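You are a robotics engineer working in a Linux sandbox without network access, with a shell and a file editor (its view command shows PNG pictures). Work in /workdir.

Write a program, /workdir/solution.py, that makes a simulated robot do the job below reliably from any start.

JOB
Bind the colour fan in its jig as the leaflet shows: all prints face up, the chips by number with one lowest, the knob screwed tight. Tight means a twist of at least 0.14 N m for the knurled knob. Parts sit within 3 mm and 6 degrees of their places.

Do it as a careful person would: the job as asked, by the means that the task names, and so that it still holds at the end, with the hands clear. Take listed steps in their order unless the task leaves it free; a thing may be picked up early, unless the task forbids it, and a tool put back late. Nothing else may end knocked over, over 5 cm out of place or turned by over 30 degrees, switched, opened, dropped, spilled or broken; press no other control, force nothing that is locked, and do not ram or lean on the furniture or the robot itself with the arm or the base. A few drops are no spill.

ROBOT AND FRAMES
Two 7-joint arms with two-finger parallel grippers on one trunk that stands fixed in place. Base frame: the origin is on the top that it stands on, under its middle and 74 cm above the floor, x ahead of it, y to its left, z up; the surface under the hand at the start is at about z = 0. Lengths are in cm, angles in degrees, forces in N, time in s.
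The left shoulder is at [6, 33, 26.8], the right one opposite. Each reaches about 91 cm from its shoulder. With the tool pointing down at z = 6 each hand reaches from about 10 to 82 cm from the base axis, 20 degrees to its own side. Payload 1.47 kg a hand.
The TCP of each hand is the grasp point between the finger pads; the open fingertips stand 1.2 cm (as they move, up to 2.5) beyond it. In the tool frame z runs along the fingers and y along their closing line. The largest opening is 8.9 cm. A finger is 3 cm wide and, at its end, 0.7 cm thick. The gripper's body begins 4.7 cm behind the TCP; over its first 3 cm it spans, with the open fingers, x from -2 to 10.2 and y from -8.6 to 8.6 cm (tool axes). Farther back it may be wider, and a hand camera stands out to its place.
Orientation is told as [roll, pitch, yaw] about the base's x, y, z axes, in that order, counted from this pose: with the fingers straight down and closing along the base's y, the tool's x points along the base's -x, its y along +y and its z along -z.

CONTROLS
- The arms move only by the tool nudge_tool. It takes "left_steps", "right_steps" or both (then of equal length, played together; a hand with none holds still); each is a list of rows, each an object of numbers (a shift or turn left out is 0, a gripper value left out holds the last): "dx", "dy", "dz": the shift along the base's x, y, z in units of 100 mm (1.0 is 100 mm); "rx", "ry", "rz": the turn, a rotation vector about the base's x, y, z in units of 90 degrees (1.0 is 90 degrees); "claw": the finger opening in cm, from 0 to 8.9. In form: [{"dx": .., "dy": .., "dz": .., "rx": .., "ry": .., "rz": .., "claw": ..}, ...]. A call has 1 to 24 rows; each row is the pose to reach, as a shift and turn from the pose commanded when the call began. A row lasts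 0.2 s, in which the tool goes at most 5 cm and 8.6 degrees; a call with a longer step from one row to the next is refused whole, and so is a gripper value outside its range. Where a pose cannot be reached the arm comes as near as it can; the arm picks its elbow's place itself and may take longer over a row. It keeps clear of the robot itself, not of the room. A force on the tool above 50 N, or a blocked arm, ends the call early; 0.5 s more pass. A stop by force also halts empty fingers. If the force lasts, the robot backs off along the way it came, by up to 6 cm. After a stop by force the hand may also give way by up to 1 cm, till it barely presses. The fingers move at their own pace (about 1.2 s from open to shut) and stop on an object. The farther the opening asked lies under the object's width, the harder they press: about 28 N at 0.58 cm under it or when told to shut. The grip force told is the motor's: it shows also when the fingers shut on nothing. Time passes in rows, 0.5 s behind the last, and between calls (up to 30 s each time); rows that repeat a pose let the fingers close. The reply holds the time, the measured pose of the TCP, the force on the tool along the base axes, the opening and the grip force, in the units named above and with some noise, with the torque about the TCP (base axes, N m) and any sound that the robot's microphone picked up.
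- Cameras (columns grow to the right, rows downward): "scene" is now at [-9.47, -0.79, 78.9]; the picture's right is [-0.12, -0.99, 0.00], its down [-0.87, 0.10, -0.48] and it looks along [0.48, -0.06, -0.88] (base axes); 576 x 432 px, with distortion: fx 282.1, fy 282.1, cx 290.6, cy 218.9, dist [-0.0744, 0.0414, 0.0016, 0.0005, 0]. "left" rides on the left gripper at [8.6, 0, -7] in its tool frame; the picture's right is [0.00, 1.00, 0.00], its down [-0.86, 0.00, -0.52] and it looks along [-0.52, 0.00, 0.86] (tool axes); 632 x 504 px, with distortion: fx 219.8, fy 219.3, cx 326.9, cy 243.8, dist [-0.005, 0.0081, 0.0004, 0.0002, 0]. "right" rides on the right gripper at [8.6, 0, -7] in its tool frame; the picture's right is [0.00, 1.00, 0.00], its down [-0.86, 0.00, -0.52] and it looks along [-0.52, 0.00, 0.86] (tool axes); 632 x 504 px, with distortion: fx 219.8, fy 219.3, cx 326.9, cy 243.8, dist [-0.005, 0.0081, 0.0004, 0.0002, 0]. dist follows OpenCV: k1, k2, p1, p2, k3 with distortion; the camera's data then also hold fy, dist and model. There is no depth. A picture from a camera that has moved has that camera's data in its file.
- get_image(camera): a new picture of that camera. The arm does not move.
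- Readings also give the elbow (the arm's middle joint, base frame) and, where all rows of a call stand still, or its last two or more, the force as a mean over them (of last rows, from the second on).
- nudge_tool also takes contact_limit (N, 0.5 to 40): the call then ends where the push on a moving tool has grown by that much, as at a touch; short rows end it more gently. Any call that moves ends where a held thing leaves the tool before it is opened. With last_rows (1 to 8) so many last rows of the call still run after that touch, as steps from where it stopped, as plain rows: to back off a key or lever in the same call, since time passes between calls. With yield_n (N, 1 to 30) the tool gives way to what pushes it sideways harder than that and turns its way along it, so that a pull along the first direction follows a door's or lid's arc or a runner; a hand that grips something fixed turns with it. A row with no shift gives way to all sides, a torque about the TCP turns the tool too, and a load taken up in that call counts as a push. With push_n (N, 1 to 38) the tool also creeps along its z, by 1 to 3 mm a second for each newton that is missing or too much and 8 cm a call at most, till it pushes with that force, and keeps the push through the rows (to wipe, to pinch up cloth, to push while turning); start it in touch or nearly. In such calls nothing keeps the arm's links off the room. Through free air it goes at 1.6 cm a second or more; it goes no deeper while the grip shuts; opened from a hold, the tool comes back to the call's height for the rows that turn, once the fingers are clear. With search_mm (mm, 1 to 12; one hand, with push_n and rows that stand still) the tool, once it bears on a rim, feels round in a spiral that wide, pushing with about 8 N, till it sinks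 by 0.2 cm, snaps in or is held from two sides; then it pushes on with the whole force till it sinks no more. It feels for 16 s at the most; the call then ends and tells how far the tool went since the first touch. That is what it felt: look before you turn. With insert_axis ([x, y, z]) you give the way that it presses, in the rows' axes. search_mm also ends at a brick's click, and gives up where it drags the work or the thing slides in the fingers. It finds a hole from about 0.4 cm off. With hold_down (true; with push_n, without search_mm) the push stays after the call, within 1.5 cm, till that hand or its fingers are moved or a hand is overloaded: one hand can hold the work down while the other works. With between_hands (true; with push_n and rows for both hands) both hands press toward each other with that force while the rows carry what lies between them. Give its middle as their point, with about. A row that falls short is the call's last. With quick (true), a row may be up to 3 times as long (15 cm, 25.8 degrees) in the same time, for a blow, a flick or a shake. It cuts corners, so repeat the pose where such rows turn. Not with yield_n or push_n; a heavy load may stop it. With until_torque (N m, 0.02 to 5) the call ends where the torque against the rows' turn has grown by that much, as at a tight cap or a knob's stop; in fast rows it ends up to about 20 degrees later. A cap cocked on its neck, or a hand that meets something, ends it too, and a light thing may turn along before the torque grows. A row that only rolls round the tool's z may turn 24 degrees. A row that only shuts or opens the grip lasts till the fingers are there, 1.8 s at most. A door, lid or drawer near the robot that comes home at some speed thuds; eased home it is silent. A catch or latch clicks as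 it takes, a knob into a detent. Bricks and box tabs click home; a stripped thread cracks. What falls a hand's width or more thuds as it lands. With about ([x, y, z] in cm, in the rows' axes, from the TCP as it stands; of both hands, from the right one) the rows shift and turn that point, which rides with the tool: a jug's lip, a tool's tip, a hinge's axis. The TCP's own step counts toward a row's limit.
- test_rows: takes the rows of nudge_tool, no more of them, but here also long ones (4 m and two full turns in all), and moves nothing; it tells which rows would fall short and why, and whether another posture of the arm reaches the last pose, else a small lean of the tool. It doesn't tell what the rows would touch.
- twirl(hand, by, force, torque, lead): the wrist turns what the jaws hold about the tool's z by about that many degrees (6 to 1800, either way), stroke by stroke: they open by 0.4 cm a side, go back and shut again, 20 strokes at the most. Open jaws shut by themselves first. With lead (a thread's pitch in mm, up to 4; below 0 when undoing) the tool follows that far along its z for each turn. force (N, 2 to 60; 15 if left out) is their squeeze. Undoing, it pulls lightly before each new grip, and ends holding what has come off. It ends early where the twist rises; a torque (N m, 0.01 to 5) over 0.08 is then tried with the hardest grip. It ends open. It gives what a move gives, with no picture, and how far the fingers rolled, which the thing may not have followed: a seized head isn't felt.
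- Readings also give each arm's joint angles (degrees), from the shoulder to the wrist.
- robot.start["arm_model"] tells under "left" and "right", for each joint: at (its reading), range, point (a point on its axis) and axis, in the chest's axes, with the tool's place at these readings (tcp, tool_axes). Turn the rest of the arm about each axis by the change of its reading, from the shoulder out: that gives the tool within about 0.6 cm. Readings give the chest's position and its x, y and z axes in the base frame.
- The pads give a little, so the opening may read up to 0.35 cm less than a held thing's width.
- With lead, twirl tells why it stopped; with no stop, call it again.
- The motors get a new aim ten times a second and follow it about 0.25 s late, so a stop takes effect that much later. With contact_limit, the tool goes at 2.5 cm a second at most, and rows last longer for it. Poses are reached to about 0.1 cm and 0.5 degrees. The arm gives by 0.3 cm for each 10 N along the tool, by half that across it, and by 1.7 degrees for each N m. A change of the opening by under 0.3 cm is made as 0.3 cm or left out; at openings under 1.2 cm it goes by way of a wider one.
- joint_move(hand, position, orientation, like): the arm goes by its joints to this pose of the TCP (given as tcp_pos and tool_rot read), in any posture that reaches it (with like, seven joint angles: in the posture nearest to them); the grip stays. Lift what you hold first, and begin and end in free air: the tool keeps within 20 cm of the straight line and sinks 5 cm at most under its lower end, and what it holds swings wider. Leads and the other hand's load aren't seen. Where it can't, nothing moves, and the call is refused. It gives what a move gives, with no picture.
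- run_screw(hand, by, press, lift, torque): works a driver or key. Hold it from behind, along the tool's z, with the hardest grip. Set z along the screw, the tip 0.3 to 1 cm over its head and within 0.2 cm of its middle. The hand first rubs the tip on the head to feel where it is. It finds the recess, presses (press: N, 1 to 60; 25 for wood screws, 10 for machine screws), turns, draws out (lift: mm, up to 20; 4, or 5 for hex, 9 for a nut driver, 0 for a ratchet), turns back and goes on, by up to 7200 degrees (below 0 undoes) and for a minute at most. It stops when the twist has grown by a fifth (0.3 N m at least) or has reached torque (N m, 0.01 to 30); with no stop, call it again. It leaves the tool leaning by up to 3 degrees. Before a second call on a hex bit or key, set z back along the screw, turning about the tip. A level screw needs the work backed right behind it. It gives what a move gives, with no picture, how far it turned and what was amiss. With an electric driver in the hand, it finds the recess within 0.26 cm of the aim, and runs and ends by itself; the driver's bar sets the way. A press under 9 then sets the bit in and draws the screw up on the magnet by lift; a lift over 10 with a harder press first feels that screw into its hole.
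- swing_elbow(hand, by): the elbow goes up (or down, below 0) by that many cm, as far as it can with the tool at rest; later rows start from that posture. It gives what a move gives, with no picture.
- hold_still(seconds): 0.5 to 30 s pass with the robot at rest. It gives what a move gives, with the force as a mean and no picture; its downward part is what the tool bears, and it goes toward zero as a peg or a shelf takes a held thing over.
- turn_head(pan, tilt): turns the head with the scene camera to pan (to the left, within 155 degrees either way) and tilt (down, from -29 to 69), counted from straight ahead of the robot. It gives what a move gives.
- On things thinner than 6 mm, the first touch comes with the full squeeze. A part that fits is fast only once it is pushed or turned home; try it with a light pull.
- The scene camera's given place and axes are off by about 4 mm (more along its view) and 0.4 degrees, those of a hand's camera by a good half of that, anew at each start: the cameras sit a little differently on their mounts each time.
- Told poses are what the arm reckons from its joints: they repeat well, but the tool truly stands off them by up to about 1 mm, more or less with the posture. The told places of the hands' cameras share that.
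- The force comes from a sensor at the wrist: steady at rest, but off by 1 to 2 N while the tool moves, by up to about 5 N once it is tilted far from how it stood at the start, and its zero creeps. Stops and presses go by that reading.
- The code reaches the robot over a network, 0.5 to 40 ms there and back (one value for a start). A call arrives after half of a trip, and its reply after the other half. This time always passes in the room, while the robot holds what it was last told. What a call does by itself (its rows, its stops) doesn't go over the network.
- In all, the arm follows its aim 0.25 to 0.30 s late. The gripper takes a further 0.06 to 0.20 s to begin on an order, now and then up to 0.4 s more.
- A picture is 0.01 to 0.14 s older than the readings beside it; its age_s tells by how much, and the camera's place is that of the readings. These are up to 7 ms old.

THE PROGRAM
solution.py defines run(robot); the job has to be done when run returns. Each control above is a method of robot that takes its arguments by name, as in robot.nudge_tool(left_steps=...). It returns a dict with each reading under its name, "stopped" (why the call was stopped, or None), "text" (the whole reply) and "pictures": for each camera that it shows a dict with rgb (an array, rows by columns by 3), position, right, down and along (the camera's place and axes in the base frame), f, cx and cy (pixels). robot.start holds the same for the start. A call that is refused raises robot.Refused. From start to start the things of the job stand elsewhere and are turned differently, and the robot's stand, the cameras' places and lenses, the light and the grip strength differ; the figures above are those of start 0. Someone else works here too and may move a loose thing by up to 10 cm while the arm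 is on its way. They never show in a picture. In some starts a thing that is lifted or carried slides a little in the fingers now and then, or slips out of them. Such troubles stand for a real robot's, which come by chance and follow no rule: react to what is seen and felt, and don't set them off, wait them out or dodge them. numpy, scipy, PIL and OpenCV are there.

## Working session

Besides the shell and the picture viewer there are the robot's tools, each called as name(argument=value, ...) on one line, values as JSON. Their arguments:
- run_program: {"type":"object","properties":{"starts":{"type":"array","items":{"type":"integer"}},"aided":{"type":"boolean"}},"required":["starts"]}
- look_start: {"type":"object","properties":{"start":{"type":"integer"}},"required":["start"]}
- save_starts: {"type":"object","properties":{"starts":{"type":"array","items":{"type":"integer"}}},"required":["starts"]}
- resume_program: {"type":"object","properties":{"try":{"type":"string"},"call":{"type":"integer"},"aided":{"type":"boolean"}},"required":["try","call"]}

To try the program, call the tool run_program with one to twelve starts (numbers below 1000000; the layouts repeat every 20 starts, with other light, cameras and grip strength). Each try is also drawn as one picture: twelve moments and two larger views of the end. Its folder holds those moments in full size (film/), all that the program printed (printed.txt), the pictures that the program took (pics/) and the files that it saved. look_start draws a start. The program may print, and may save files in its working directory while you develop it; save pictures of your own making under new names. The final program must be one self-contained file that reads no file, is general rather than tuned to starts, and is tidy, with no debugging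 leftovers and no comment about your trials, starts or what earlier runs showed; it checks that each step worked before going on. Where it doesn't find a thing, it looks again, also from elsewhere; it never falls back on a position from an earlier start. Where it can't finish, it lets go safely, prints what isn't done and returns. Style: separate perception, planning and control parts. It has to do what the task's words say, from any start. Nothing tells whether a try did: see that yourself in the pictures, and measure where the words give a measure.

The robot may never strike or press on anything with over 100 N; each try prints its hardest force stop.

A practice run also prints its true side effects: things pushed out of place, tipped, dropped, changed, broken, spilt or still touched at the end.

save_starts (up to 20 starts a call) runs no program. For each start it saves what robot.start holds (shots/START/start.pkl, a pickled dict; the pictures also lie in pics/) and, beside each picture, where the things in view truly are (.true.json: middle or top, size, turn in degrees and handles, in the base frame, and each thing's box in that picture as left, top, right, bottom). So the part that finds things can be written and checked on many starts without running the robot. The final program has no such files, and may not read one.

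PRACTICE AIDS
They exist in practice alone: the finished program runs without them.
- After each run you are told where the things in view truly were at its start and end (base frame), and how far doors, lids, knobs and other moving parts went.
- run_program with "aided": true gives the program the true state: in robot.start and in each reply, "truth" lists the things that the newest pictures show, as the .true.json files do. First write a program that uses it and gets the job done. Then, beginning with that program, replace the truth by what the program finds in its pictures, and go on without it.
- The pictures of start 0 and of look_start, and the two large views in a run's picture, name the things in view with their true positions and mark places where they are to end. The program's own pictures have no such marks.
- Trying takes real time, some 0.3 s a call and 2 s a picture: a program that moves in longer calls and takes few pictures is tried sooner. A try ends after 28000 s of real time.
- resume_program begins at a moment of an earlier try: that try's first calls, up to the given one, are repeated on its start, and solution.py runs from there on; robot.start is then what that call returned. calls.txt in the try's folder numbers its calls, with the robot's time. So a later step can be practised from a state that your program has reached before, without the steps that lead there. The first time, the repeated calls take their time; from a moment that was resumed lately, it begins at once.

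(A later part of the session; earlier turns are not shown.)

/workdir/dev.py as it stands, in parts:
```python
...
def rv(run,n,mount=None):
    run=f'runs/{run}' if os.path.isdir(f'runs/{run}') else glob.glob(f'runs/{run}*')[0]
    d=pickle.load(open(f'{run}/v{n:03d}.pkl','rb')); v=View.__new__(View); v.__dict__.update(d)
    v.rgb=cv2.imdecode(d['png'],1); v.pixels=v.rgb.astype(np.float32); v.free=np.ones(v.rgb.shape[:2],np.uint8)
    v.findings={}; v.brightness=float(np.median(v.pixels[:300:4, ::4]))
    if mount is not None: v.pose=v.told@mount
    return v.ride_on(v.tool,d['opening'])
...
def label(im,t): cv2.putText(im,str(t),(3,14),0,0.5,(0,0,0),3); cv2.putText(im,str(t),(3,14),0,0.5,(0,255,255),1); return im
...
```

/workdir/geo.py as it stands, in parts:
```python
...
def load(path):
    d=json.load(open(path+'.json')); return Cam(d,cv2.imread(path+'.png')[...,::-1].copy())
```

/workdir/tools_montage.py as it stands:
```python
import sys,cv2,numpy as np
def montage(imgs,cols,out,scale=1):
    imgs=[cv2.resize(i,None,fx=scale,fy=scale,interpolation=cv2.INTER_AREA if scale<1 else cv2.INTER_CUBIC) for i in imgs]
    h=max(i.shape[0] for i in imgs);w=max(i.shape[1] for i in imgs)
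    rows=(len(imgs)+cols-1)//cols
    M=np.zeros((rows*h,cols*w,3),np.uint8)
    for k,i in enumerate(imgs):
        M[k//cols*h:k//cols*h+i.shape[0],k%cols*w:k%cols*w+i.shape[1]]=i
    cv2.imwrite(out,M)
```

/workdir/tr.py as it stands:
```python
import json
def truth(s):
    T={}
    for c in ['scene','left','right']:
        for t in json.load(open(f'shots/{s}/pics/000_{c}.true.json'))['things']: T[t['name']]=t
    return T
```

```bash
cd /workdir && cat src/00_head.py src/70_hand.py; cat dev.py | head -60; cat mkres.py mk.py chaos.py; cat pl.sh hl.sh
```

```text
"""Binds the colour fan: post, back cover, chips 1 to 12, title cover, washer, knob."""

from contextlib import suppress
from functools import cached_property
from itertools import chain, combinations, product

import cv2
import numpy as np
from scipy.optimize import least_squares
from scipy.spatial.transform import Rotation

# All lengths are in cm, angles in degrees.

# The gripper: openings, and how far the fingertips then stand beyond the TCP.
FINGER_ARC = ((0.0, 2.0, 3.6, 5.0, 6.0, 7.0, 8.9), (2.48, 2.53, 2.47, 2.31, 2.13, 1.9, 1.26))
PAD_WIDTH, PAD_TIP = 3.0, 2.5

# Heights of what a part can rest on.
TABLE_TOP, PLATE_TOP, RACK_TOP, WASHER_REST, RAIL_TOP = 0.0, 1.0, 1.2, 1.9, 2.0

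# The jig, from the middle of its plate with x toward the guides.
POCKET_X, POCKET_FLOOR, BED_TOP, GUIDE_TOP = -4.25, 1.5, 2.0, 6.0
STRIP_X, LEAFLET_X = -0.25, 20.5

# The parts.
STRIP_WIDTH, STRIP_HOLE_X, CHIP_THICKNESS, COVER_THICKNESS = 3.6, -4.0, 0.24, 0.3
POST_HEAD_HEIGHT, POST_WIDTH, POST_SHOULDER, POST_LENGTH = 0.4, 0.8, 4.4, 5.5
WASHER_WIDTH, WASHER_THICKNESS, HOLE_WIDTH = 2.2, 0.4, 0.9
KNOB_WIDTH, KNOB_HEIGHT, THREAD_PITCH_MM = 2.4, 1.35, 1.25
POST_TOP = POCKET_FLOOR + POST_LENGTH

# Heights of the TCP on its way and of the underside of what it carries; limits of the arms.
TRAVEL_HEIGHT, CARRY_HEIGHT = 14.0, 7.8
JOINT_SLACK, LEFT_LIMIT, TRESPASS_LIMIT, TRUNK_RADIUS = 6.0, 51.0, 17.0, 11.0

# The places (ahead of the jig and to either side of it) from which the table is searched.
OVERVIEWS = ((-3, 21), (6, 25), (9, 0), (11, 14), (-7, 12), (-7, 33), (13, 36), (3, 45))

# The twist (N m) that the knob is tightened with; 0.14 counts as tight.
KNOB_TWIST = 0.2

# How often a part is handled before the job is given up.
ATTEMPTS = 24

# The push (N) on a part that is dragged, the pull at which that ends, and the push on one that hangs on the post.
DRAG_FORCE, DRAG_LIMIT, TAMP_FORCE = 4.0, 16.0, 6.0

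# The change of colour per pixel that makes a clear edge; how much larger a strip looks than it is.
EDGE_STRENGTH, EDGE_BLOOM = 4.0, 0.035

WOOD, STEEL, PAPER, INK = (130, 104, 78), (165, 163, 163), (228, 228, 228), (45, 46, 48)
CREAM, STRIPE_GREEN, PLATE_BLUE = (232, 220, 178), (60, 102, 92), (92, 103, 112)
CHIP_COLOURS = ((173, 55, 52), (210, 114, 55), (221, 187, 46), (62, 116, 68), (48, 132, 139), (58, 80, 164),
                (91, 62, 132), (214, 141, 169), (112, 80, 62), (89, 91, 98), (166, 169, 178), (217, 219, 223))

# The numbers on the chips' labels, in cells of 0.15 cm.
NUMBERS = """
......++.... ....++++.... ....+++..... .....++++... ...++++++... .....++.....
....+##+.... ...+####+... ...+####+... ....+###+... ...#####+... ...+####+...
....###+.... ...###+##... ...##+##+... ....+###+... ...##++++... ...##++##...
....+##+.... ...##++##... ...##.+##... ....####+... ...##+...... ...##+.#+...
.....+#+.... ...##++##... .....+##+... ....#+##+... ...#####.... ...##+......
.....+##.... ......+#+... .....+##.... ...+#+##+... ...##+##+... ...##+##+...
.....+##.... .....+##+... .....+##+... ...+#.##+... ...++.+##... ...######...
.....+##.... .....##+.... ......+#+... ...##.##+... ......+##... ...##++##...
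.....+##.... ....+#+..... ...##.+##... ...##+##+... ...##.+##... ...##++##...
.....+#+.... ...+##+..... ...##.+#+... ..+######... ...##++##... ...##++##...
.....+#+.... ...#####+... ...#####+... ...+++##+... ...#####+... ...#####+...
.....+#+.... ...######... ...+###+.... ......+#+... ...+####.... ...+####+...
...++++++... .....++..... .....++..... ..++...+++.. ...+++..++.. ..++...++...
...######... ...+####+... ....####+... .+##+.####+. ..+##+.+##.. .+##..####+.
...+++###... ...##+###... ...+##+#+... +###++##+##. .+###++###.. +###++##+##.
......##+... ...##.+##... ...##+.##... ++##+##+.##. .++##+++##.. ++##++#+.##+
.....+##.... ...##++#+... ...##+.##... ..##+##+.##. ...##+.+##.. ..##++#+.##+
.....##+.... ...+####+... ...##++##... ..##+##+.##. ...##+.+##.. ..##+...+##.
.....##+.... ...#####+... ...+#####... ..##+##+.##. ...##+.+##.. ..##....##+.
....+##..... ...##.+##... ....+++##... ..##+##+.##. ...##+.+##.. ..##...+##..
....##+..... ...##.+##... .......##... ..##+##+.##. ...##+.+##.. ..##..+##...
....##+..... ...##++##... ...+#++##... ..##+##+.##. ...##+.+##.. ..##+.##+...
...+##+..... ...#####+... ...+####+... ..##++#####. ...##+.+##.. ..##.+##+++.
...+##...... ....####.... ....####.... ..##+.+###+. ...##+.+##.. ..##.+#####+
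"""


# =============================================================================
# Control: one hand
# =============================================================================

class Mishap(Exception):
    """Something went wrong that another attempt may set right."""


class Refusal(Mishap):
    """The robot refused a call, and nothing moved."""


class Unfinished(Exception):
    """The job cannot be finished."""


class Hand:
    """An arm with its gripper and camera. `readings` is shared and always the newest.

    `held` is the pose of the held part in the tool frame, `jig` the jig's pose as this arm finds it.
    While it `seeks_brass`, the jig's yellow guides are left out of its pictures.
    """

    def __init__(self, robot, side, readings):
        self.robot, self.side, self.readings = robot, side, readings
        chest = frame(readings["chest position"], np.array(readings["chest axes"]).T)
        self.arm = Arm(readings["arm_model"][side], chest)
        self.camera = inverse(self.pose) @ View(readings["pictures"][side]).told
        self.mount = np.eye(4)
        self.seeks_brass = False
        self.jig = self.held = self.held_width = self.taken_at = None

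    def read(self, name):
        return np.array(self.readings[f"{self.side}_{name}"], float)

    @property
    def pose(self):
        turn = Rotation.from_euler("xyz", self.read("tool_rot"), degrees=True).as_matrix()
        return frame(self.read("tcp_pos"), turn @ TOOL_DOWN)

    @property
    def opening(self):
        return float(self.read("finger_gap"))

    @property
    def angles(self):
        return self.read("joint angles")

    def call(self, control, **arguments):
        try:
            reply = getattr(self.robot, control)(**arguments)
        except self.robot.Refused as refusal:
            raise Refusal(f"the {self.side} arm refused a move ({refusal})") from refusal
        self.readings.update(reply)
        return reply

    def look(self):
        view = View(self.robot.get_image(camera=self.side)["pictures"][self.side], self.mount)
        if self.seeks_brass:
            Jig().hide_guides(view, self.jig)
        return view.ride_on(view.told @ inverse(self.camera), self.opening)

    def move(self, *waypoints, stride=3.5, **options):
        """Goes straight through the waypoints; returns why it was stopped, or None."""
        poses = path_through(self.pose, waypoints, stride, 8.0)
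        poses.append(poses[-1])
        for first in range(0, len(poses), 24):
            start = self.pose
            rows = [dict(zip(("dx", "dy", "dz", "rx", "ry", "rz"),
                             np.r_[(pose[:3, 3] - start[:3, 3]) / 10, turn_between(start, pose) / 90].tolist()))
                    for pose in poses[first:first + 24]]
            stopped = self.call("nudge_tool", **{f"{self.side}_steps": rows}, **options)["stopped"]
            if self.held is not None and not self.holds():
                raise Mishap("it slipped out of the fingers")
            if stopped:
                return stopped
        return None

    def is_at(self, pose, within):
        return distance(self.pose, pose) < within and np.linalg.norm(turn_between(self.pose, pose)) < 6 * within

    def go(self, *waypoints):
        """A move through free air."""
        if all(self.is_at(pose, 0.15) for pose in waypoints):
            return
        for way in (waypoints, waypoints[-1:]):
            if self.move(*way):
                raise Mishap(f"the {self.side} hand was stopped on its way")
            if self.is_at(waypoints[-1], 0.5):
                return
        raise Mishap(f"the {self.side} hand fell short of its place")

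    def press(self, *waypoints, stride=0.12, force=3):
        """A slow move that ends at a touch; tells whether it did."""
        return bool(self.move(*waypoints, stride=stride, contact_limit=force))

    def bear(self):
        """Bears down lightly. If only one finger rests on something, returns the direction of the other."""
        torque = self.read("wrist_torque")
        self.move(self.pose, self.pose, self.pose, push_n=DRAG_FORCE)
        twist = (self.read("wrist_torque") - torque) @ self.pose[:3, 0]
        log('bear', twist, torque, self.read("wrist_torque"))  #dev
        return np.sign(twist) * unit(self.pose[:3, 1] * (1, 1, 0)) if abs(twist) > 0.07 else None

    def draw(self, shifts):
        """Draws the fingertips along, bearing on what is under them, until something holds them up."""
        self.bear()
        for shift in shifts:
            count = int(np.ceil(np.linalg.norm(shift) / 7 - 0.02))
            for _ in range(count):
                goal = shifted(self.pose, shift / count)
                if self.move(goal, stride=0.32, push_n=DRAG_FORCE, contact_limit=DRAG_LIMIT):
                    return

    def swing_to(self, pose, angles):
        """Goes by the joints to a pose, in the posture given."""
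        if self.is_at(pose, 0.5) and np.abs(self.angles - angles).max() < 5:
            return
        turn = Rotation.from_matrix(pose[:3, :3] @ TOOL_DOWN).as_euler("xyz", degrees=True)
        if self.call("joint_move", hand=self.side, position=pose[:3, 3].tolist(),
                     orientation=turn.tolist(), like=angles.tolist())["stopped"]:
            raise Mishap(f"the {self.side} arm was stopped on its way")

    def set_opening(self, opening):
        if abs(opening - self.opening) > 0.15:
            self.call("nudge_tool", **{f"{self.side}_steps": [{"claw": float(opening)}, {}]})

    def grip(self, pose, width):
        """Shuts on the part at a pose, which the fingers centre between them; tells whether they hold it."""
        opening = self.opening
        self.set_opening(width - 0.45 if width > 1.5 else 0.0)
        self.held_width, self.taken_at = width, pose
        if not self.holds():
            self.set_opening(opening)
            return False
        self.held = inverse(self.pose) @ pose
        self.held[1, 3] = 0.0
        return True

    def holds(self):
        return abs(self.opening - self.held_width) < 0.25 and self.read("finger_force") > 3

    def release(self, opening):
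        self.held = None
        self.set_opening(opening)


import glob,pickle,json,sys,time,os
exec(''.join(open(f).read() for f in sorted(glob.glob('/workdir/src/*.py'))))
from tools_montage import montage
from tr import truth
np.set_printoptions(precision=2,suppress=True,linewidth=160)
def _tool(d,h): return frame(d[h+'_tcp_pos'],Rotation.from_euler('xyz',d[h+'_tool_rot'],degrees=True).as_matrix()@TOOL_DOWN)
_c, _s = np.cos(np.radians(31.13)), np.sin(np.radians(31.13))
CAM0 = np.array([[0, -_c, -_s, 8.57], [1, 0, 0, 0], [0, -_s, _c, -7.06], [0, 0, 0, 1]])
def exv(run,n,mount=None,gap=8.89):
    d=pickle.load(open(f'runs/{run}/ex_{n}.pkl','rb')); h,p=list(d['pictures'].items())[0]
    v=View(p,mount)
    if 'last' in d: return v.ride_on(_tool(d['last'],h),d['last'][h+'_finger_gap'],7)
    return v.ride_on(v.told@inverse(CAM0),gap,8)
def stv(s,h):
    d=pickle.load(open(f'shots/{s}/start.pkl','rb')); v=View(d['pictures'][h])
    return v if h=='scene' else v.ride_on(_tool(d,h),8.89,8)
def rv(run,n,mount=None):
    run=f'runs/{run}' if os.path.isdir(f'runs/{run}') else glob.glob(f'runs/{run}*')[0]
    d=pickle.load(open(f'{run}/v{n:03d}.pkl','rb')); v=View.__new__(View); v.__dict__.update(d)
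    v.rgb=cv2.imdecode(d['png'],1); v.pixels=v.rgb.astype(np.float32); v.free=np.ones(v.rgb.shape[:2],np.uint8)
    v.findings={}; v.brightness=float(np.median(v.pixels[:300:4, ::4]))
    if mount is not None: v.pose=v.told@mount
    return v.ride_on(v.tool,d['opening'])
def P(pose):
    return '(%.2f %.2f %.2f | %s)'%(*pose[:3,3],' '.join('%.1f'%a for a in Rotation.from_matrix(pose[:3,:3]).as_euler('xyz',degrees=True)))
def draw(view,pix=(),sc=1,crop=None,mask=False,at=None):
    im=view.rgb[...,::-1].copy()
    if mask: im[view.free==0,2]=200
    o=np.zeros(2)
    if crop is not None:
        crop=np.array(crop)
        c=(np.vstack(pix).mean(0) if at is None else np.array(at)).round().astype(int); o=np.maximum(c-crop,0); im=im[o[1]:o[1]+2*crop[1],o[0]:o[0]+2*crop[0]]
        if im.size==0: im=np.zeros((2*crop[1],2*crop[0],3),np.uint8)
    im=cv2.resize(im,None,fx=sc,fy=sc,interpolation=cv2.INTER_CUBIC)
    for k,Q in enumerate(pix):
        for p in Q:
            q=((p-o+0.5)*sc-0.5).round().astype(int)
            if 0<=q[0]<im.shape[1] and 0<=q[1]<im.shape[0]: cv2.circle(im,tuple(map(int,q)),1 if sc>1.5 else 0,[(0,255,0),(255,0,255),(0,255,255),(255,255,0)][k%4],-1)
    return im
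def label(im,t): cv2.putText(im,str(t),(3,14),0,0.5,(0,0,0),3); cv2.putText(im,str(t),(3,14),0,0.5,(0,255,255),1); return im
def grid(view,pose,x0,x1,y0,y1,ppc,step=0.5,gamma=1):
    xs=np.arange(x1,x0,-1/ppc);ys=np.arange(y1,y0,-1/ppc)
    im=view.flatten(pose,xs,ys)[0][...,::-1]; im=(255*(im/255)**gamma).astype(np.uint8).copy()
    for x in np.arange(np.ceil(x0/step)*step,x1,step):
        r=int(round((x1-x)*ppc)); cv2.line(im,(0,r),(10,r),(0,255,0),1); cv2.putText(im,f'{x:g}',(12,r+4),0,0.35,(0,255,0),1)
    for y in np.arange(np.ceil(y0/step)*step,y1,step):
        r=int(round((y1-y)*ppc)); cv2.line(im,(r,0),(r,10),(0,255,0),1); cv2.putText(im,f'{y:g}',(r-10,22),0,0.35,(0,255,0),1)
    return im

COL='red orange yellow green teal blue purple pink brown grey silver white'.split()
TN=['back cover']+[c+' chip' for c in COL]+['title cover']
import subprocess
def mkres(cases):
    open('cT.py','w').write(open('res.py').read().replace('__CASES__',repr(cases)))
    subprocess.run('./build.sh cT.py',shell=True,check=True)
import pickle,subprocess
def mk(conf):
    L=[]
    for s,c in conf.items():
        d=pickle.load(open(f'shots/{s}/start.pkl','rb')); L.append((list(d['right_tcp_pos'])+list(d['left_tcp_pos']),c))
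    open('cS.py','w').write(open('cR.py').read().replace("eval(open('/workdir/conf.txt').read()) if False else __CONF__",repr(L)))
    subprocess.run('./build.sh chaos.py cS.py',shell=True,check=True)
# ---- development only: makes parts drop ----
import json as _js
class CH:
    rng=None; plan={}; step=None; chance=1.0; kinds=('chip','cover'); dropped=set(); near=0.7
_seed=[0]
_init0=Job.__init__
def _init(self,robot):
    _init0(self,robot); CH.rng=np.random.default_rng(int(abs(self.right.pose[0,3]*1000+self.left.pose[1,3]*77))+_seed[0]); CH.job=self
Job.__init__=_init
_insert0=Job.insert
def _insert(self,step,hand):
    name=step.part.name
    if name not in CH.dropped and any(k in name for k in CH.kinds) and CH.rng.random()<CH.chance:
        CH.dropped.add(name)
        goal=step.place(hand.jig,step.entry+0.6)@inverse(hand.held)
        way=self.way(step,hand,goal); poses=path_through(hand.pose,way,3.5,8.0)
        fine=path_through(way[0],way[1:3],0.25,8.0)
        d=np.array([np.hypot(*(p[:2,3]-goal[:2,3])) for p in fine])
        want=CH.rng.uniform(0.3,getattr(CH,"within",9)) if CH.rng.random()<CH.near else CH.rng.uniform(0,d.max())
        k=int(np.argmin(abs(d-want))); at=fine[k]
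        side=hand.side; w=hand.opening
        poses=path_through(hand.pose,[way[0],*([way[1]] if d[k]<np.hypot(*(way[1][:2,3]-goal[:2,3])) else []),at],3.5,8.0)
        if len(poses)>23: hand.move(*poses[:-20],stride=9); poses=poses[-20:]
        st=hand.pose
        rows=[dict(zip(("dx","dy","dz","rx","ry","rz"),np.r_[(p[:3,3]-st[:3,3])/10,turn_between(st,p)/90].tolist())) for p in poses+poses[-1:]]
        rows[max(len(rows)-4,0)]['claw']=w+0.9
        hand.call('nudge_tool',**{side+'_steps':rows})
        log('CHAOS drop',name,inverse(hand.jig)@hand.pose@hand.held); CH.mark=_N[0]
        hand.call('nudge_tool',**{side+'_steps':[{'claw':max(w-0.5,0)},{}]})
        raise Mishap('CHAOS')
    return _insert0(self,step,hand)
Job.insert=_insert
_TN=dict(zip([s.part.name for s in assembly_steps()],['binding post','back cover']+[c+' chip' for c in 'red orange yellow green teal blue purple pink brown grey silver white'.split()]+['title cover','nylon washer','knurled knob']))
_inspect0=Job.inspect
def _inspect(self,part,guess):
    r=_inspect0(self,part,guess)
    log('RESULT',part.name,inverse(self.room.jig)@r[0],r[1])
    return r
Job.inspect=_inspect
_install0=Job.install
def _install(self,step):
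    n=_N[0]; t=self.readings['clock']
    import io,contextlib
    b=io.StringIO()
    try:
        with contextlib.redirect_stdout(b): _install0(self,step)
    finally:
        L=[l.split(': ')[1][:12] for l in b.getvalue().split('\n') if l]
        if len(L)>1 or _N[0]-n>60: print(step.part.name,_N[0]-n,'calls',*L,sep='|')
Job.install=_install
_prep0=Job.prepare
def _prep(self):
    _prep0(self)
    if getattr(CH,'upto',None): self.steps=self.steps[:CH.upto]
Job.prepare=_prep
#!/bin/bash
# pl.sh run start part [n] [cols]: summary of one part's step
f=$(ls -d runs/$1*_start$2)/log.txt
awk -v p="========= $3" '$0==p{on=1;next} /^=====/{if(on)exit} on' $f | grep -E "CHAOS|RESULT|MISHAP|^drag|^fetch|^tamp|^confirm|^check|FAILED|push_n.*contact" | sed -E 's/ q -?[0-9]+ .*(STOP|$)/ \1/; s/.*push_n.* t [0-9.]+ ([-0-9. ]+)\|.* F ([-0-9. ]+) Tz.*/   end \1 F \2/; s/(back cover|title cover|chip [0-9]+|washer|knob) //; s/^confirm .*->/confirm/; s/^(fetch [a-z]+) \([^)]*\)/\1/; s/180.0/180/g; s/ -?0\.0\b/ 0/g' | cut -c1-${5:-130} | head -${4:-30}
#!/bin/bash
# hl.sh run start from-pattern to-pattern [cols]
f=$(ls -d runs/$1*_start$2)/log.txt
sed -E 's/ q -?[0-9]+ -?[0-9]+ -?[0-9]+ -?[0-9]+ -?[0-9]+ -?[0-9]+ -?[0-9]+//; s/\{.contact_limit.: 3\}/CL/; s/ Tz [-0-9.]+//; s/ +/ /g; s/stopped in row//; s/\((left|right) hand\)//; s/; the commanded pose is now the measured one//' $f | awk -v p="$3" -v e="$4" 'on&&e!=""&&index($0,e){exit} index($0,p){on=1} on' | cut -c1-${5:-170}
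```

```bash
cd /workdir && ls runs/039_start3 runs/039_start3/pics | head -30; ls runs/039_start3/pics | tail -6; tail -60 runs/039_start3/printed.txt | cut -c1-220
```

```text
runs/039_start3:
calls.txt
ck00.pkl
ck01.pkl
ck02.pkl
film
film.png
log.txt
pics
printed.txt
solution.py
v001.pkl
v002.pkl
v003.pkl
v004.pkl
v005.pkl
v006.pkl
v007.pkl
v008.pkl
v009.pkl
v010.pkl
v011.pkl
v012.pkl
v013.pkl
v014.pkl
v015.pkl
v016.pkl
v017.pkl
v018.pkl
v019.pkl
547_right.json
547_right.png
549_right.json
549_right.png
551_right.json
551_right.png
back cover|112|calls|CHAOS|CHAOS|the fingers 
chip 1|310|calls|CHAOS
Stopped: CAP chip 1. Not done: chip 1, chip 2, chip 3.
cpu 117 calls 506 looks 125
```

```bash
cd /workdir && ./pl.sh 039 3 "chip 1" 24 140; echo; ./pl.sh 039 8 "chip 2" 30 140; ls runs/039_start3/v*.pkl | tail -2; ls runs/039_start8/v*.pkl | tail -2;  ls runs/039_start18/v*.pkl | tail -2
```

```text
fetch right take (29.84 -15.15 4.15 | 180 0 -0.2) leave (31.02 4.00 5.05 | 180 0 -0.3)
confirm (29.26 -15.17 2.24 | 0 0 -0.2) 1.0
CHAOS drop (-0.34 -0.43 8.05 | -0.3 0 0)
MISHAP CHAOS
RESULT (-0.96 -7.26 0.82 | -18.3 0.5 -1.0) 0.85
RESULT (-0.94 -7.21 0.79 | -21.5 0.3 -0.7) 0.87
drag right (29.98 -3.79 2.62 | 180 0 89.7) [[0.0, 0], [12.94, 0.11], [-0.03, 3.71]]
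   end 36.42 -3.8 3.77  F 0.1 0.2 0.2
   end 42.96 -3.7 3.66  F -2.4 -0.2 3.6
   end 42.94 0.04 2.48  F 0 -1.1 2.5
RESULT (-0.85 -7.17 0.83 | -20.8 0.1 -0.8) 0.87
RESULT (-0.76 -7.16 0.80 | -20.6 0.1 -1.2) 0.91
drag right (30.16 -3.74 2.68 | 180 0 89.3) [[0.0, 0], [12.75, 0.1]]
   end 36.56 -3.68 3.75  F 0 0.3 0.2
   end 42.94 -3.63 3.65  F -1.8 -0.2 3.5
RESULT (-0.72 -7.15 0.78 | -20.4 0.2 -0.7) 0.9
RESULT (-0.61 -7.17 0.77 | -20.4 0.2 -1.0) 0.91
drag right (30.31 -3.74 2.64 | 180 0 89.4) [[-6.0, -0.05]]
   end 24.38 -3.77 3.85  F 1.8 0.6 3.6
RESULT (-1.72 -7.44 0.90 | -20.6 -1.2 -4.3) 0.95
RESULT (-1.74 -7.43 0.91 | -20.8 -1.1 -4.2) 0.97
drag right (29.14 -4.01 2.68 | 180 0 86.2) [[0.0, -0.57]]
   end 29.18 -4.45 3.98  F 0 2.4 3.4
RESULT (-1.71 -7.40 0.89 | -20.6 -0.8 -3.5) 0.96

fetch left take (24.40 17.57 4.15 | 180 0 6.5) leave (26.29 -1.00 5.29 | 180 0 -0.2)
confirm (23.92 17.51 2.24 | 0 0 6.5) 0.94
CHAOS drop (-0.26 0.47 8.09 | 0.2 0 0.3)
MISHAP CHAOS
RESULT (-1.15 7.05 1.28 | 31.2 0.1 0.9) 0.83
RESULT (-1.03 7.02 1.28 | 34.6 0.4 0.6) 0.82
drag left (25.03 6.92 2.76 | 180 0 90.3) [[0.0, 0], [13.03, -0.05], [-0.01, -3.52]]
   end 31.55 6.89 3.92  F 0.4 0.3 0.4
   end 38.06 6.87 2.41  F -1.6 0.4 4.4
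   end 38.0 3.33 2.43  F 0.4 0.8 1.3
RESULT (-1.03 7.08 1.24 | 35.8 0.6 0.6) 0.9
RESULT (-0.97 7.02 1.29 | 34.5 0.2 0.6) 0.83
drag left (25.08 6.92 2.79 | 180 0 90.4) [[0.0, 0], [12.97, -0.05]]
   end 31.67 6.93 3.91  F 0.2 0.6 0.5
   end 32.42 6.9 3.62  F 0.2 0.8 0.7
RESULT (-0.87 7.03 1.30 | 34.8 0.3 0) 0.83
RESULT (-0.84 6.98 1.29 | 35.1 0.4 0) 0.85
drag left (25.23 6.88 2.77 | 180 0 89.8) [[-6.0, 0.02]]
   end 19.16 6.93 4.43  F 0.1 0.6 1.0
RESULT (-1.19 7.28 1.37 | 36.3 0.2 4.7) 0.91
RESULT (-1.20 7.33 1.29 | 35.7 0.4 4.6) 0.88
drag left (24.79 7.23 2.75 | 180 0 94.4) [[0.0, 0.67]]
   end 24.9 7.84 4.72  F -0.3 -0.7 3.2
RESULT (-1.19 7.31 1.31 | 35.7 0.4 4.3) 0.88
drag left (24.81 7.22 2.77 | 180 0 94.1) [[0.0, 0.69]]
   end 24.84 7.77 4.7  F -0.2 -1.1 3.0
RESULT (-1.18 7.28 1.29 | 35.6 0.7 4.2) 0.89
drag left (24.82 7.18 2.71 | 180 0 94.0) [[0.0, 0], [13.18, -0.05], [-0.01, -3.78]]
   end 31.39 7.16 3.72  F -0.1 0.7 0.9
   end 37.97 7.12 2.73  F -0.2 0.8 0.7
runs/039_start3/v124.pkl
runs/039_start3/v125.pkl
runs/039_start8/v158.pkl
runs/039_start8/v159.pkl
runs/039_start18/v197.pkl
runs/039_start18/v198.pkl
```

```bash
cd /workdir && python3 - <<'E'
from dev import *
ims=[]
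for run,ns in (('039_start3',(123,124,125)),('039_start8',(157,158,159))):
    for n in ns:
        v=rv(run,n); ims.append(label(v.rgb[60:420,110:560,::-1].copy(),f'{run} {n}'))
cv2.imwrite('/tmp/a.png',np.vstack([np.hstack(ims[:3]),np.hstack(ims[3:])]))
E
python3 - <<'E'
import json,glob
for s in (3,8):
    f=sorted(glob.glob(f'/workdir/shots/{s}/pics/*scene*.true.json'))
    if not f: f=glob.glob(f'/workdir/shots/{s}/**/*.true.json',recursive=True)
    d=json.load(open(f[0]))
    for t in (d if isinstance(d,list) else d.get('things',d)):
        if 'rack' in str(t.get('name','')) or 'jig' in str(t.get('name','')) or 'tray' in str(t.get('name','')): print(s,t)
E
```

```text
(no output)
```

View /tmp/a.png

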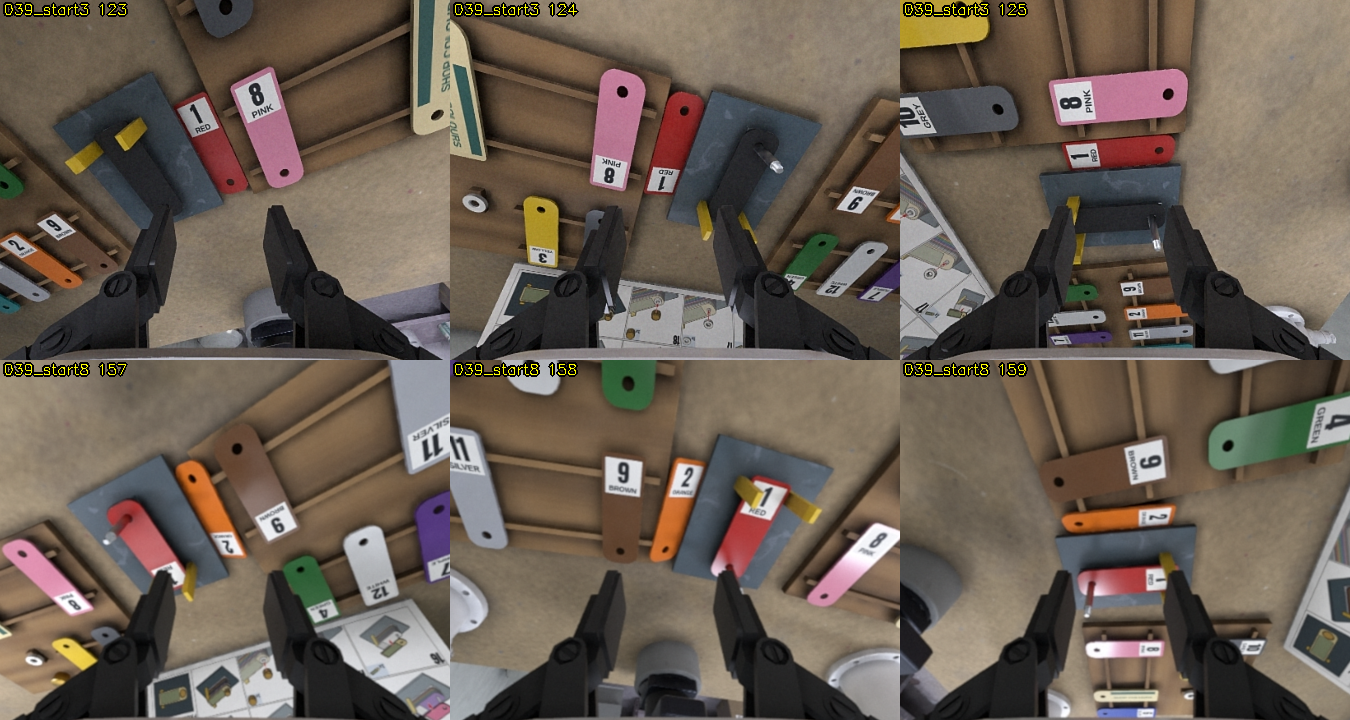

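```bash
cd /workdir && ./pl.sh 039 18 "chip 2" 60 140; grep -E "^CALIB|^check" runs/039_start18/log.txt | cut -c1-200 | head -12
```

```text
fetch left take (21.15 32.85 4.18 | 180 20.0 -11.6) leave (26.88 9.03 5.32 | 180 20.0 -0.3)
confirm (19.73 33.07 2.24 | 0 0 -11.6) 1.0
CHAOS drop (-0.78 2.10 8.13 | 0 -0.2 -0.9)
MISHAP CHAOS
RESULT (-2.74 9.33 0.24 | 0 0 -5.5) 0.99
RESULT (-2.74 9.30 0.24 | 0 0 -5.5) 1.0
fetch left take (23.58 18.30 2.15 | 180 0 -5.7) leave (26.02 9.03 5.29 | 180 0 -0.3)
confirm (23.03 18.34 0.24 | 0 0 -5.8) 1.0
MISHAP the fingers did not get hold of it
RESULT (-2.74 9.29 0.24 | 0 0 -5.5) 0.99
drag left (23.08 18.34 2.74 | 180 0 84.2) [[0.0, 0], [14.74, -0.07], [-0.03, -5.79]]
   end 28.03 18.27 2.69  F -0.6 0.1 3.8
   end 32.99 18.32 2.68  F -0.3 -0.3 3.9
   end 37.82 18.28 2.7  F -0.6 -2.8 1.3
   end 37.8 12.5 2.69  F 0.2 0.4 3.7
RESULT (9.35 6.46 0.24 | 0 0 -42.2) 0.99
fetch left take (37.81 13.01 2.15 | 180 0 -42.5) leave (38.29 12.57 2.50 | 180 0 89.7)
confirm (35.09 15.50 0.24 | 0 0 -42.5) 1.0
RESULT (12.42 0.24 0.24 | 0 0 90.0) 0.97
fetch right take (38.20 9.71 2.15 | 180 0 89.7) leave (26.10 9.06 5.29 | 180 0 0.3)
confirm (38.22 9.15 0.24 | 0 0 89.6) 0.98
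CHAOS drop (0.47 -0.05 7.84 | 0 0 5.1)
MISHAP CHAOS
RESULT (0.88 1.34 4.26 | 90.0 1.0 -29.4) 0.83
fetch right take (26.77 10.44 7.66 | -180 1.0 -29.7) leave (36.73 8.98 4.76 | 155.0 0 89.7)
RESULT (11.64 0.19 0.50 | 25.9 0.2 89.2) 0.72
drag right (36.81 9.17 2.22 | 180 0 179.0) [[3.0, -0.03]]
   end 39.88 9.17 2.7  F -1.0 -0.8 4.6
RESULT (13.99 0.37 0.24 | 0 0 91.0) 0.93
fetch right take (39.76 9.83 2.15 | 180 0 90.7) leave (26.10 9.06 5.29 | 180 0 0.3)
confirm (39.81 9.27 0.24 | 0 0 90.6) 0.97
MISHAP it does not go down in its place
RESULT (13.99 0.45 0.24 | 0 0 90.7) 0.98
fetch right take (39.77 8.72 2.15 | 180 0 90.4) leave (24.90 9.05 5.29 | 180 0 0.3)
confirm (39.78 9.37 0.24 | 0 0 90.4) 0.95
MISHAP it does not go down in its place
RESULT (13.97 0.58 0.24 | 0 0 90.8) 0.98
fetch right take (39.74 9.54 2.15 | 180 0 90.5) leave (38.27 8.97 2.50 | 180 0 89.7)
confirm (39.80 9.51 0.24 | 0 0 90.5) 0.94
RESULT (12.46 -0.03 0.24 | 0 0 90.3) 1.0
fetch right take (38.23 9.44 2.15 | 180 0 90.0) leave (26.10 9.06 5.29 | 180 0 0.3)
confirm (38.24 8.87 0.24 | 0 0 90.0) 1.0
MISHAP the fingers did not get hold of it
RESULT (11.86 -0.04 0.24 | 0 0 90.3) 0.98
drag right (37.63 8.93 2.74 | 180 0 -179.9) [[3.0, 0]]
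   end 40.63 8.97 2.67  F -0.5 0.6 3.5
RESULT (14.30 0.10 0.24 | 0 0 92.4) 0.98
fetch right take (40.05 9.56 2.15 | 180 0 92.2) leave (26.10 9.06 5.29 | 180 0 0.3)
confirm (40.10 8.99 0.24 | 0 0 92.0) 1.0
MISHAP it does not go down in its place
RESULT (14.28 0.19 0.24 | 0 0 92.5) 0.99
fetch right take (40.08 8.46 2.15 | 180 0 92.2) leave (24.90 9.05 5.29 | 180 0 0.3)
confirm (40.08 9.10 0.24 | 0 0 92.1) 0.93
MISHAP it does not go down in its place
RESULT (14.29 0.29 0.24 | 0 0 92.3) 0.98
fetch right take (40.06 9.25 2.15 | 180 0 92.0) leave (38.27 8.97 2.50 | 180 0 89.7)
confirm (40.11 9.21 0.24 | 0 0 92.1) 0.99
RESULT (12.44 -0.01 0.24 | 0 0 90.0) 0.98
fetch right take (38.21 9.47 2.15 | 180 0 89.7) leave (26.10 9.06 5.29 | 180 0 0.3)
confirm (38.26 8.90 0.24 | 0 0 89.7) 0.98
CALIB right (0.07 -0.04 0.56 | 0.0 -0.1 -0.4) (25.85 9.03 0.00 | 0.0 0.0 0.3) 0.96
CALIB left (0.03 0.49 -0.06 | 0.5 -0.2 0.2) (25.77 9.03 0.00 | 0.0 0.0 -0.3) 0.95
check (0.06 -0.03 -0.01 | -0.0 -0.4 -0.8) 0.68
check (-0.08 -0.03 -0.06 | -0.0 0.3 -0.7) 0.79
```

```bash
cd /workdir && awk '/========= chip 2/{on=1} on' runs/039_start18/log.txt | grep -nE "^insert|^gauge|STOP|CHAOS|MISHAP|RESULT" | sed -E 's/ q -?[0-9]+ -?[0-9]+ -?[0-9]+ -?[0-9]+ -?[0-9]+ -?[0-9]+ -?[0-9]+//; s/ +/ /g' | cut -c1-200 | sed -n 14,50p; cat tr.py | head -30
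```

```text
110:CHAOS drop chip 2 (0.47 -0.05 7.84 | 0.0 0.0 5.1)
112:MISHAP chip 2 CHAOS
122:RESULT chip 2 (0.88 1.34 4.26 | 90.0 1.0 -29.4) 0.83
131: #536 r nudge {'contact_limit': 3} t 1024.8 36.7 8.97 4.69 | 25.0 -0.4 -90.0 F 0.4 -0.3 0.2 Tz -0.02 gap 0.25 24.4 STOP stopped in row 12 (right hand): TOUCH 
142:RESULT chip 2 (11.64 0.19 0.50 | 25.9 0.2 89.2) 0.72
147: #549 r nudge {'contact_limit': 3} t 1047.0 36.82 9.18 2.69 | 0.1 0.0 -1.1 F 0.8 0.0 -0.1 Tz 0.0 gap 0.0 22.4 STOP stopped in row 10 (right hand): TOUCH 
161:RESULT chip 2 (13.99 0.37 0.24 | 0.0 0.0 91.0) 0.93
168: #565 r nudge {'contact_limit': 3} t 1073.5 39.84 9.83 2.29 | 0.1 0.2 -89.5 F 0.7 -0.2 0.2 Tz 0.0 gap 5.07 0.4 STOP stopped in row 17 (right hand): TOUCH 
172:gauge (-0.06 0.00 0.04 | 0.1 0.4 0.0) 0.99
174: #570 r nudge {'contact_limit': 3} t 1082.2 26.32 9.06 9.47 | 0.2 0.7 179.8 F 0.6 -0.1 0.4 Tz 0.01 gap 3.59 18.2 STOP stopped in row 7 (right hand): TOUCH 
175:insert underside 7.02 short 4.31 (0.05 0.01 7.26 | -0.1 -0.1 -0.2)
179:gauge (-0.02 0.00 0.02 | -0.0 0.1 0.0) 1.0
181: #575 r nudge {'contact_limit': 3} t 1087.2 26.34 9.12 9.44 | -0.2 0.4 -179.7 F 0.8 0.0 0.1 Tz -0.01 gap 3.59 18.3 STOP stopped in row 7 (right hand): TOUCH 
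182:insert underside 7.04 short 4.29 (0.04 0.05 7.28 | 0.2 0.3 0.3)
185:gauge (0.01 -0.03 -0.02 | -0.0 -0.1 0.0) 0.99
187: #579 r nudge {'contact_limit': 3} t 1090.9 26.46 8.98 9.46 | -0.5 0.7 179.8 F 0.5 -0.4 0.1 Tz -0.01 gap 3.59 18.0 STOP stopped in row 6 (right hand): TOUCH 
188:insert underside 7.01 short 4.3 (0.18 -0.07 7.25 | 0.5 -0.1 -0.2)
192:gauge (-0.03 0.03 0.02 | -0.0 0.1 0.0) 0.99
194: #584 r nudge {'contact_limit': 3} t 1095.6 26.1 9.09 9.47 | 0.2 0.7 -179.7 F 0.9 -0.1 0.1 Tz 0.0 gap 3.59 18.3 STOP stopped in row 6 (right hand): TOUCH 
195:insert underside 7.06 short 4.31 (-0.20 0.00 7.30 | -0.2 0.0 0.3)
199:gauge (0.03 -0.03 -0.00 | -0.0 -0.1 -0.0) 1.0
201: #589 r nudge {'contact_limit': 3} t 1101.8 26.33 9.36 8.68 | 0.2 0.7 -179.7 F 0.7 0.2 0.4 Tz -0.02 gap 3.59 18.1 STOP stopped in row 14 (right hand): TOUCH 
202:insert underside 6.26 short 3.52 (0.05 0.24 6.50 | -0.3 -0.0 0.3)
206:gauge (0.02 0.03 -0.00 | -0.0 0.0 0.1) 0.99
208: #594 r nudge {'contact_limit': 3} t 1106.8 26.24 8.82 9.46 | -0.5 0.8 -179.7 F 0.7 -0.1 0.2 Tz 0.0 gap 3.59 18.5 STOP stopped in row 7 (right hand): TOUCH 
209:insert underside 7.03 short 4.3 (-0.02 -0.25 7.27 | 0.4 -0.1 0.3)
212:MISHAP chip 2 it does not go down in its place
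214: #598 r nudge {'contact_limit': 3} t 1115.4 39.83 9.98 2.53 | -0.3 0.5 -89.8 F 0.8 0.2 0.0 Tz -0.01 gap 3.59 18.0 STOP stopped in row 12 (right hand): TOUCH 
224:RESULT chip 2 (13.99 0.45 0.24 | 0.0 0.0 90.7) 0.98
232: #612 r nudge {'contact_limit': 3} t 1136.2 39.86 8.7 2.26 | 0.0 0.0 -89.6 F 0.4 -0.1 0.1 Tz -0.01 gap 5.11 0.1 STOP stopped in row 17 (right hand): TOUCH 
236:gauge (-0.02 0.00 0.02 | 0.1 0.5 0.3) 0.99
237: #616 r nudge {'contact_limit': 3} t 1144.6 25.08 9.1 9.43 | -0.1 -0.1 -179.4 F 0.7 0.2 0.1 Tz -0.02 gap 3.59 15.6 STOP stopped in row 8 (right hand): TOUCH 
238:insert underside 7.03 short 4.29 (-0.01 0.01 7.27 | 0.2 0.6 0.6)
241:gauge (0.01 -0.01 0.03 | -0.0 0.0 0.0) 0.99
243: #620 r nudge {'contact_limit': 3} t 1148.3 25.06 9.09 9.45 | 0.1 0.6 -179.9 F 0.7 0.1 0.1 Tz 0.0 gap 3.59 16.5 STOP stopped in row 6 (right hand): TOUCH 
244:insert underside 7.04 short 4.29 (0.01 0.02 7.28 | -0.0 -0.0 0.1)
248:gauge (0.01 0.01 0.00 | 0.0 -0.0 0.1) 1.0
import json
def truth(s):
    T={}
    for c in ['scene','left','right']:
        for t in json.load(open(f'shots/{s}/pics/000_{c}.true.json'))['things']: T[t['name']]=t
    return T
```

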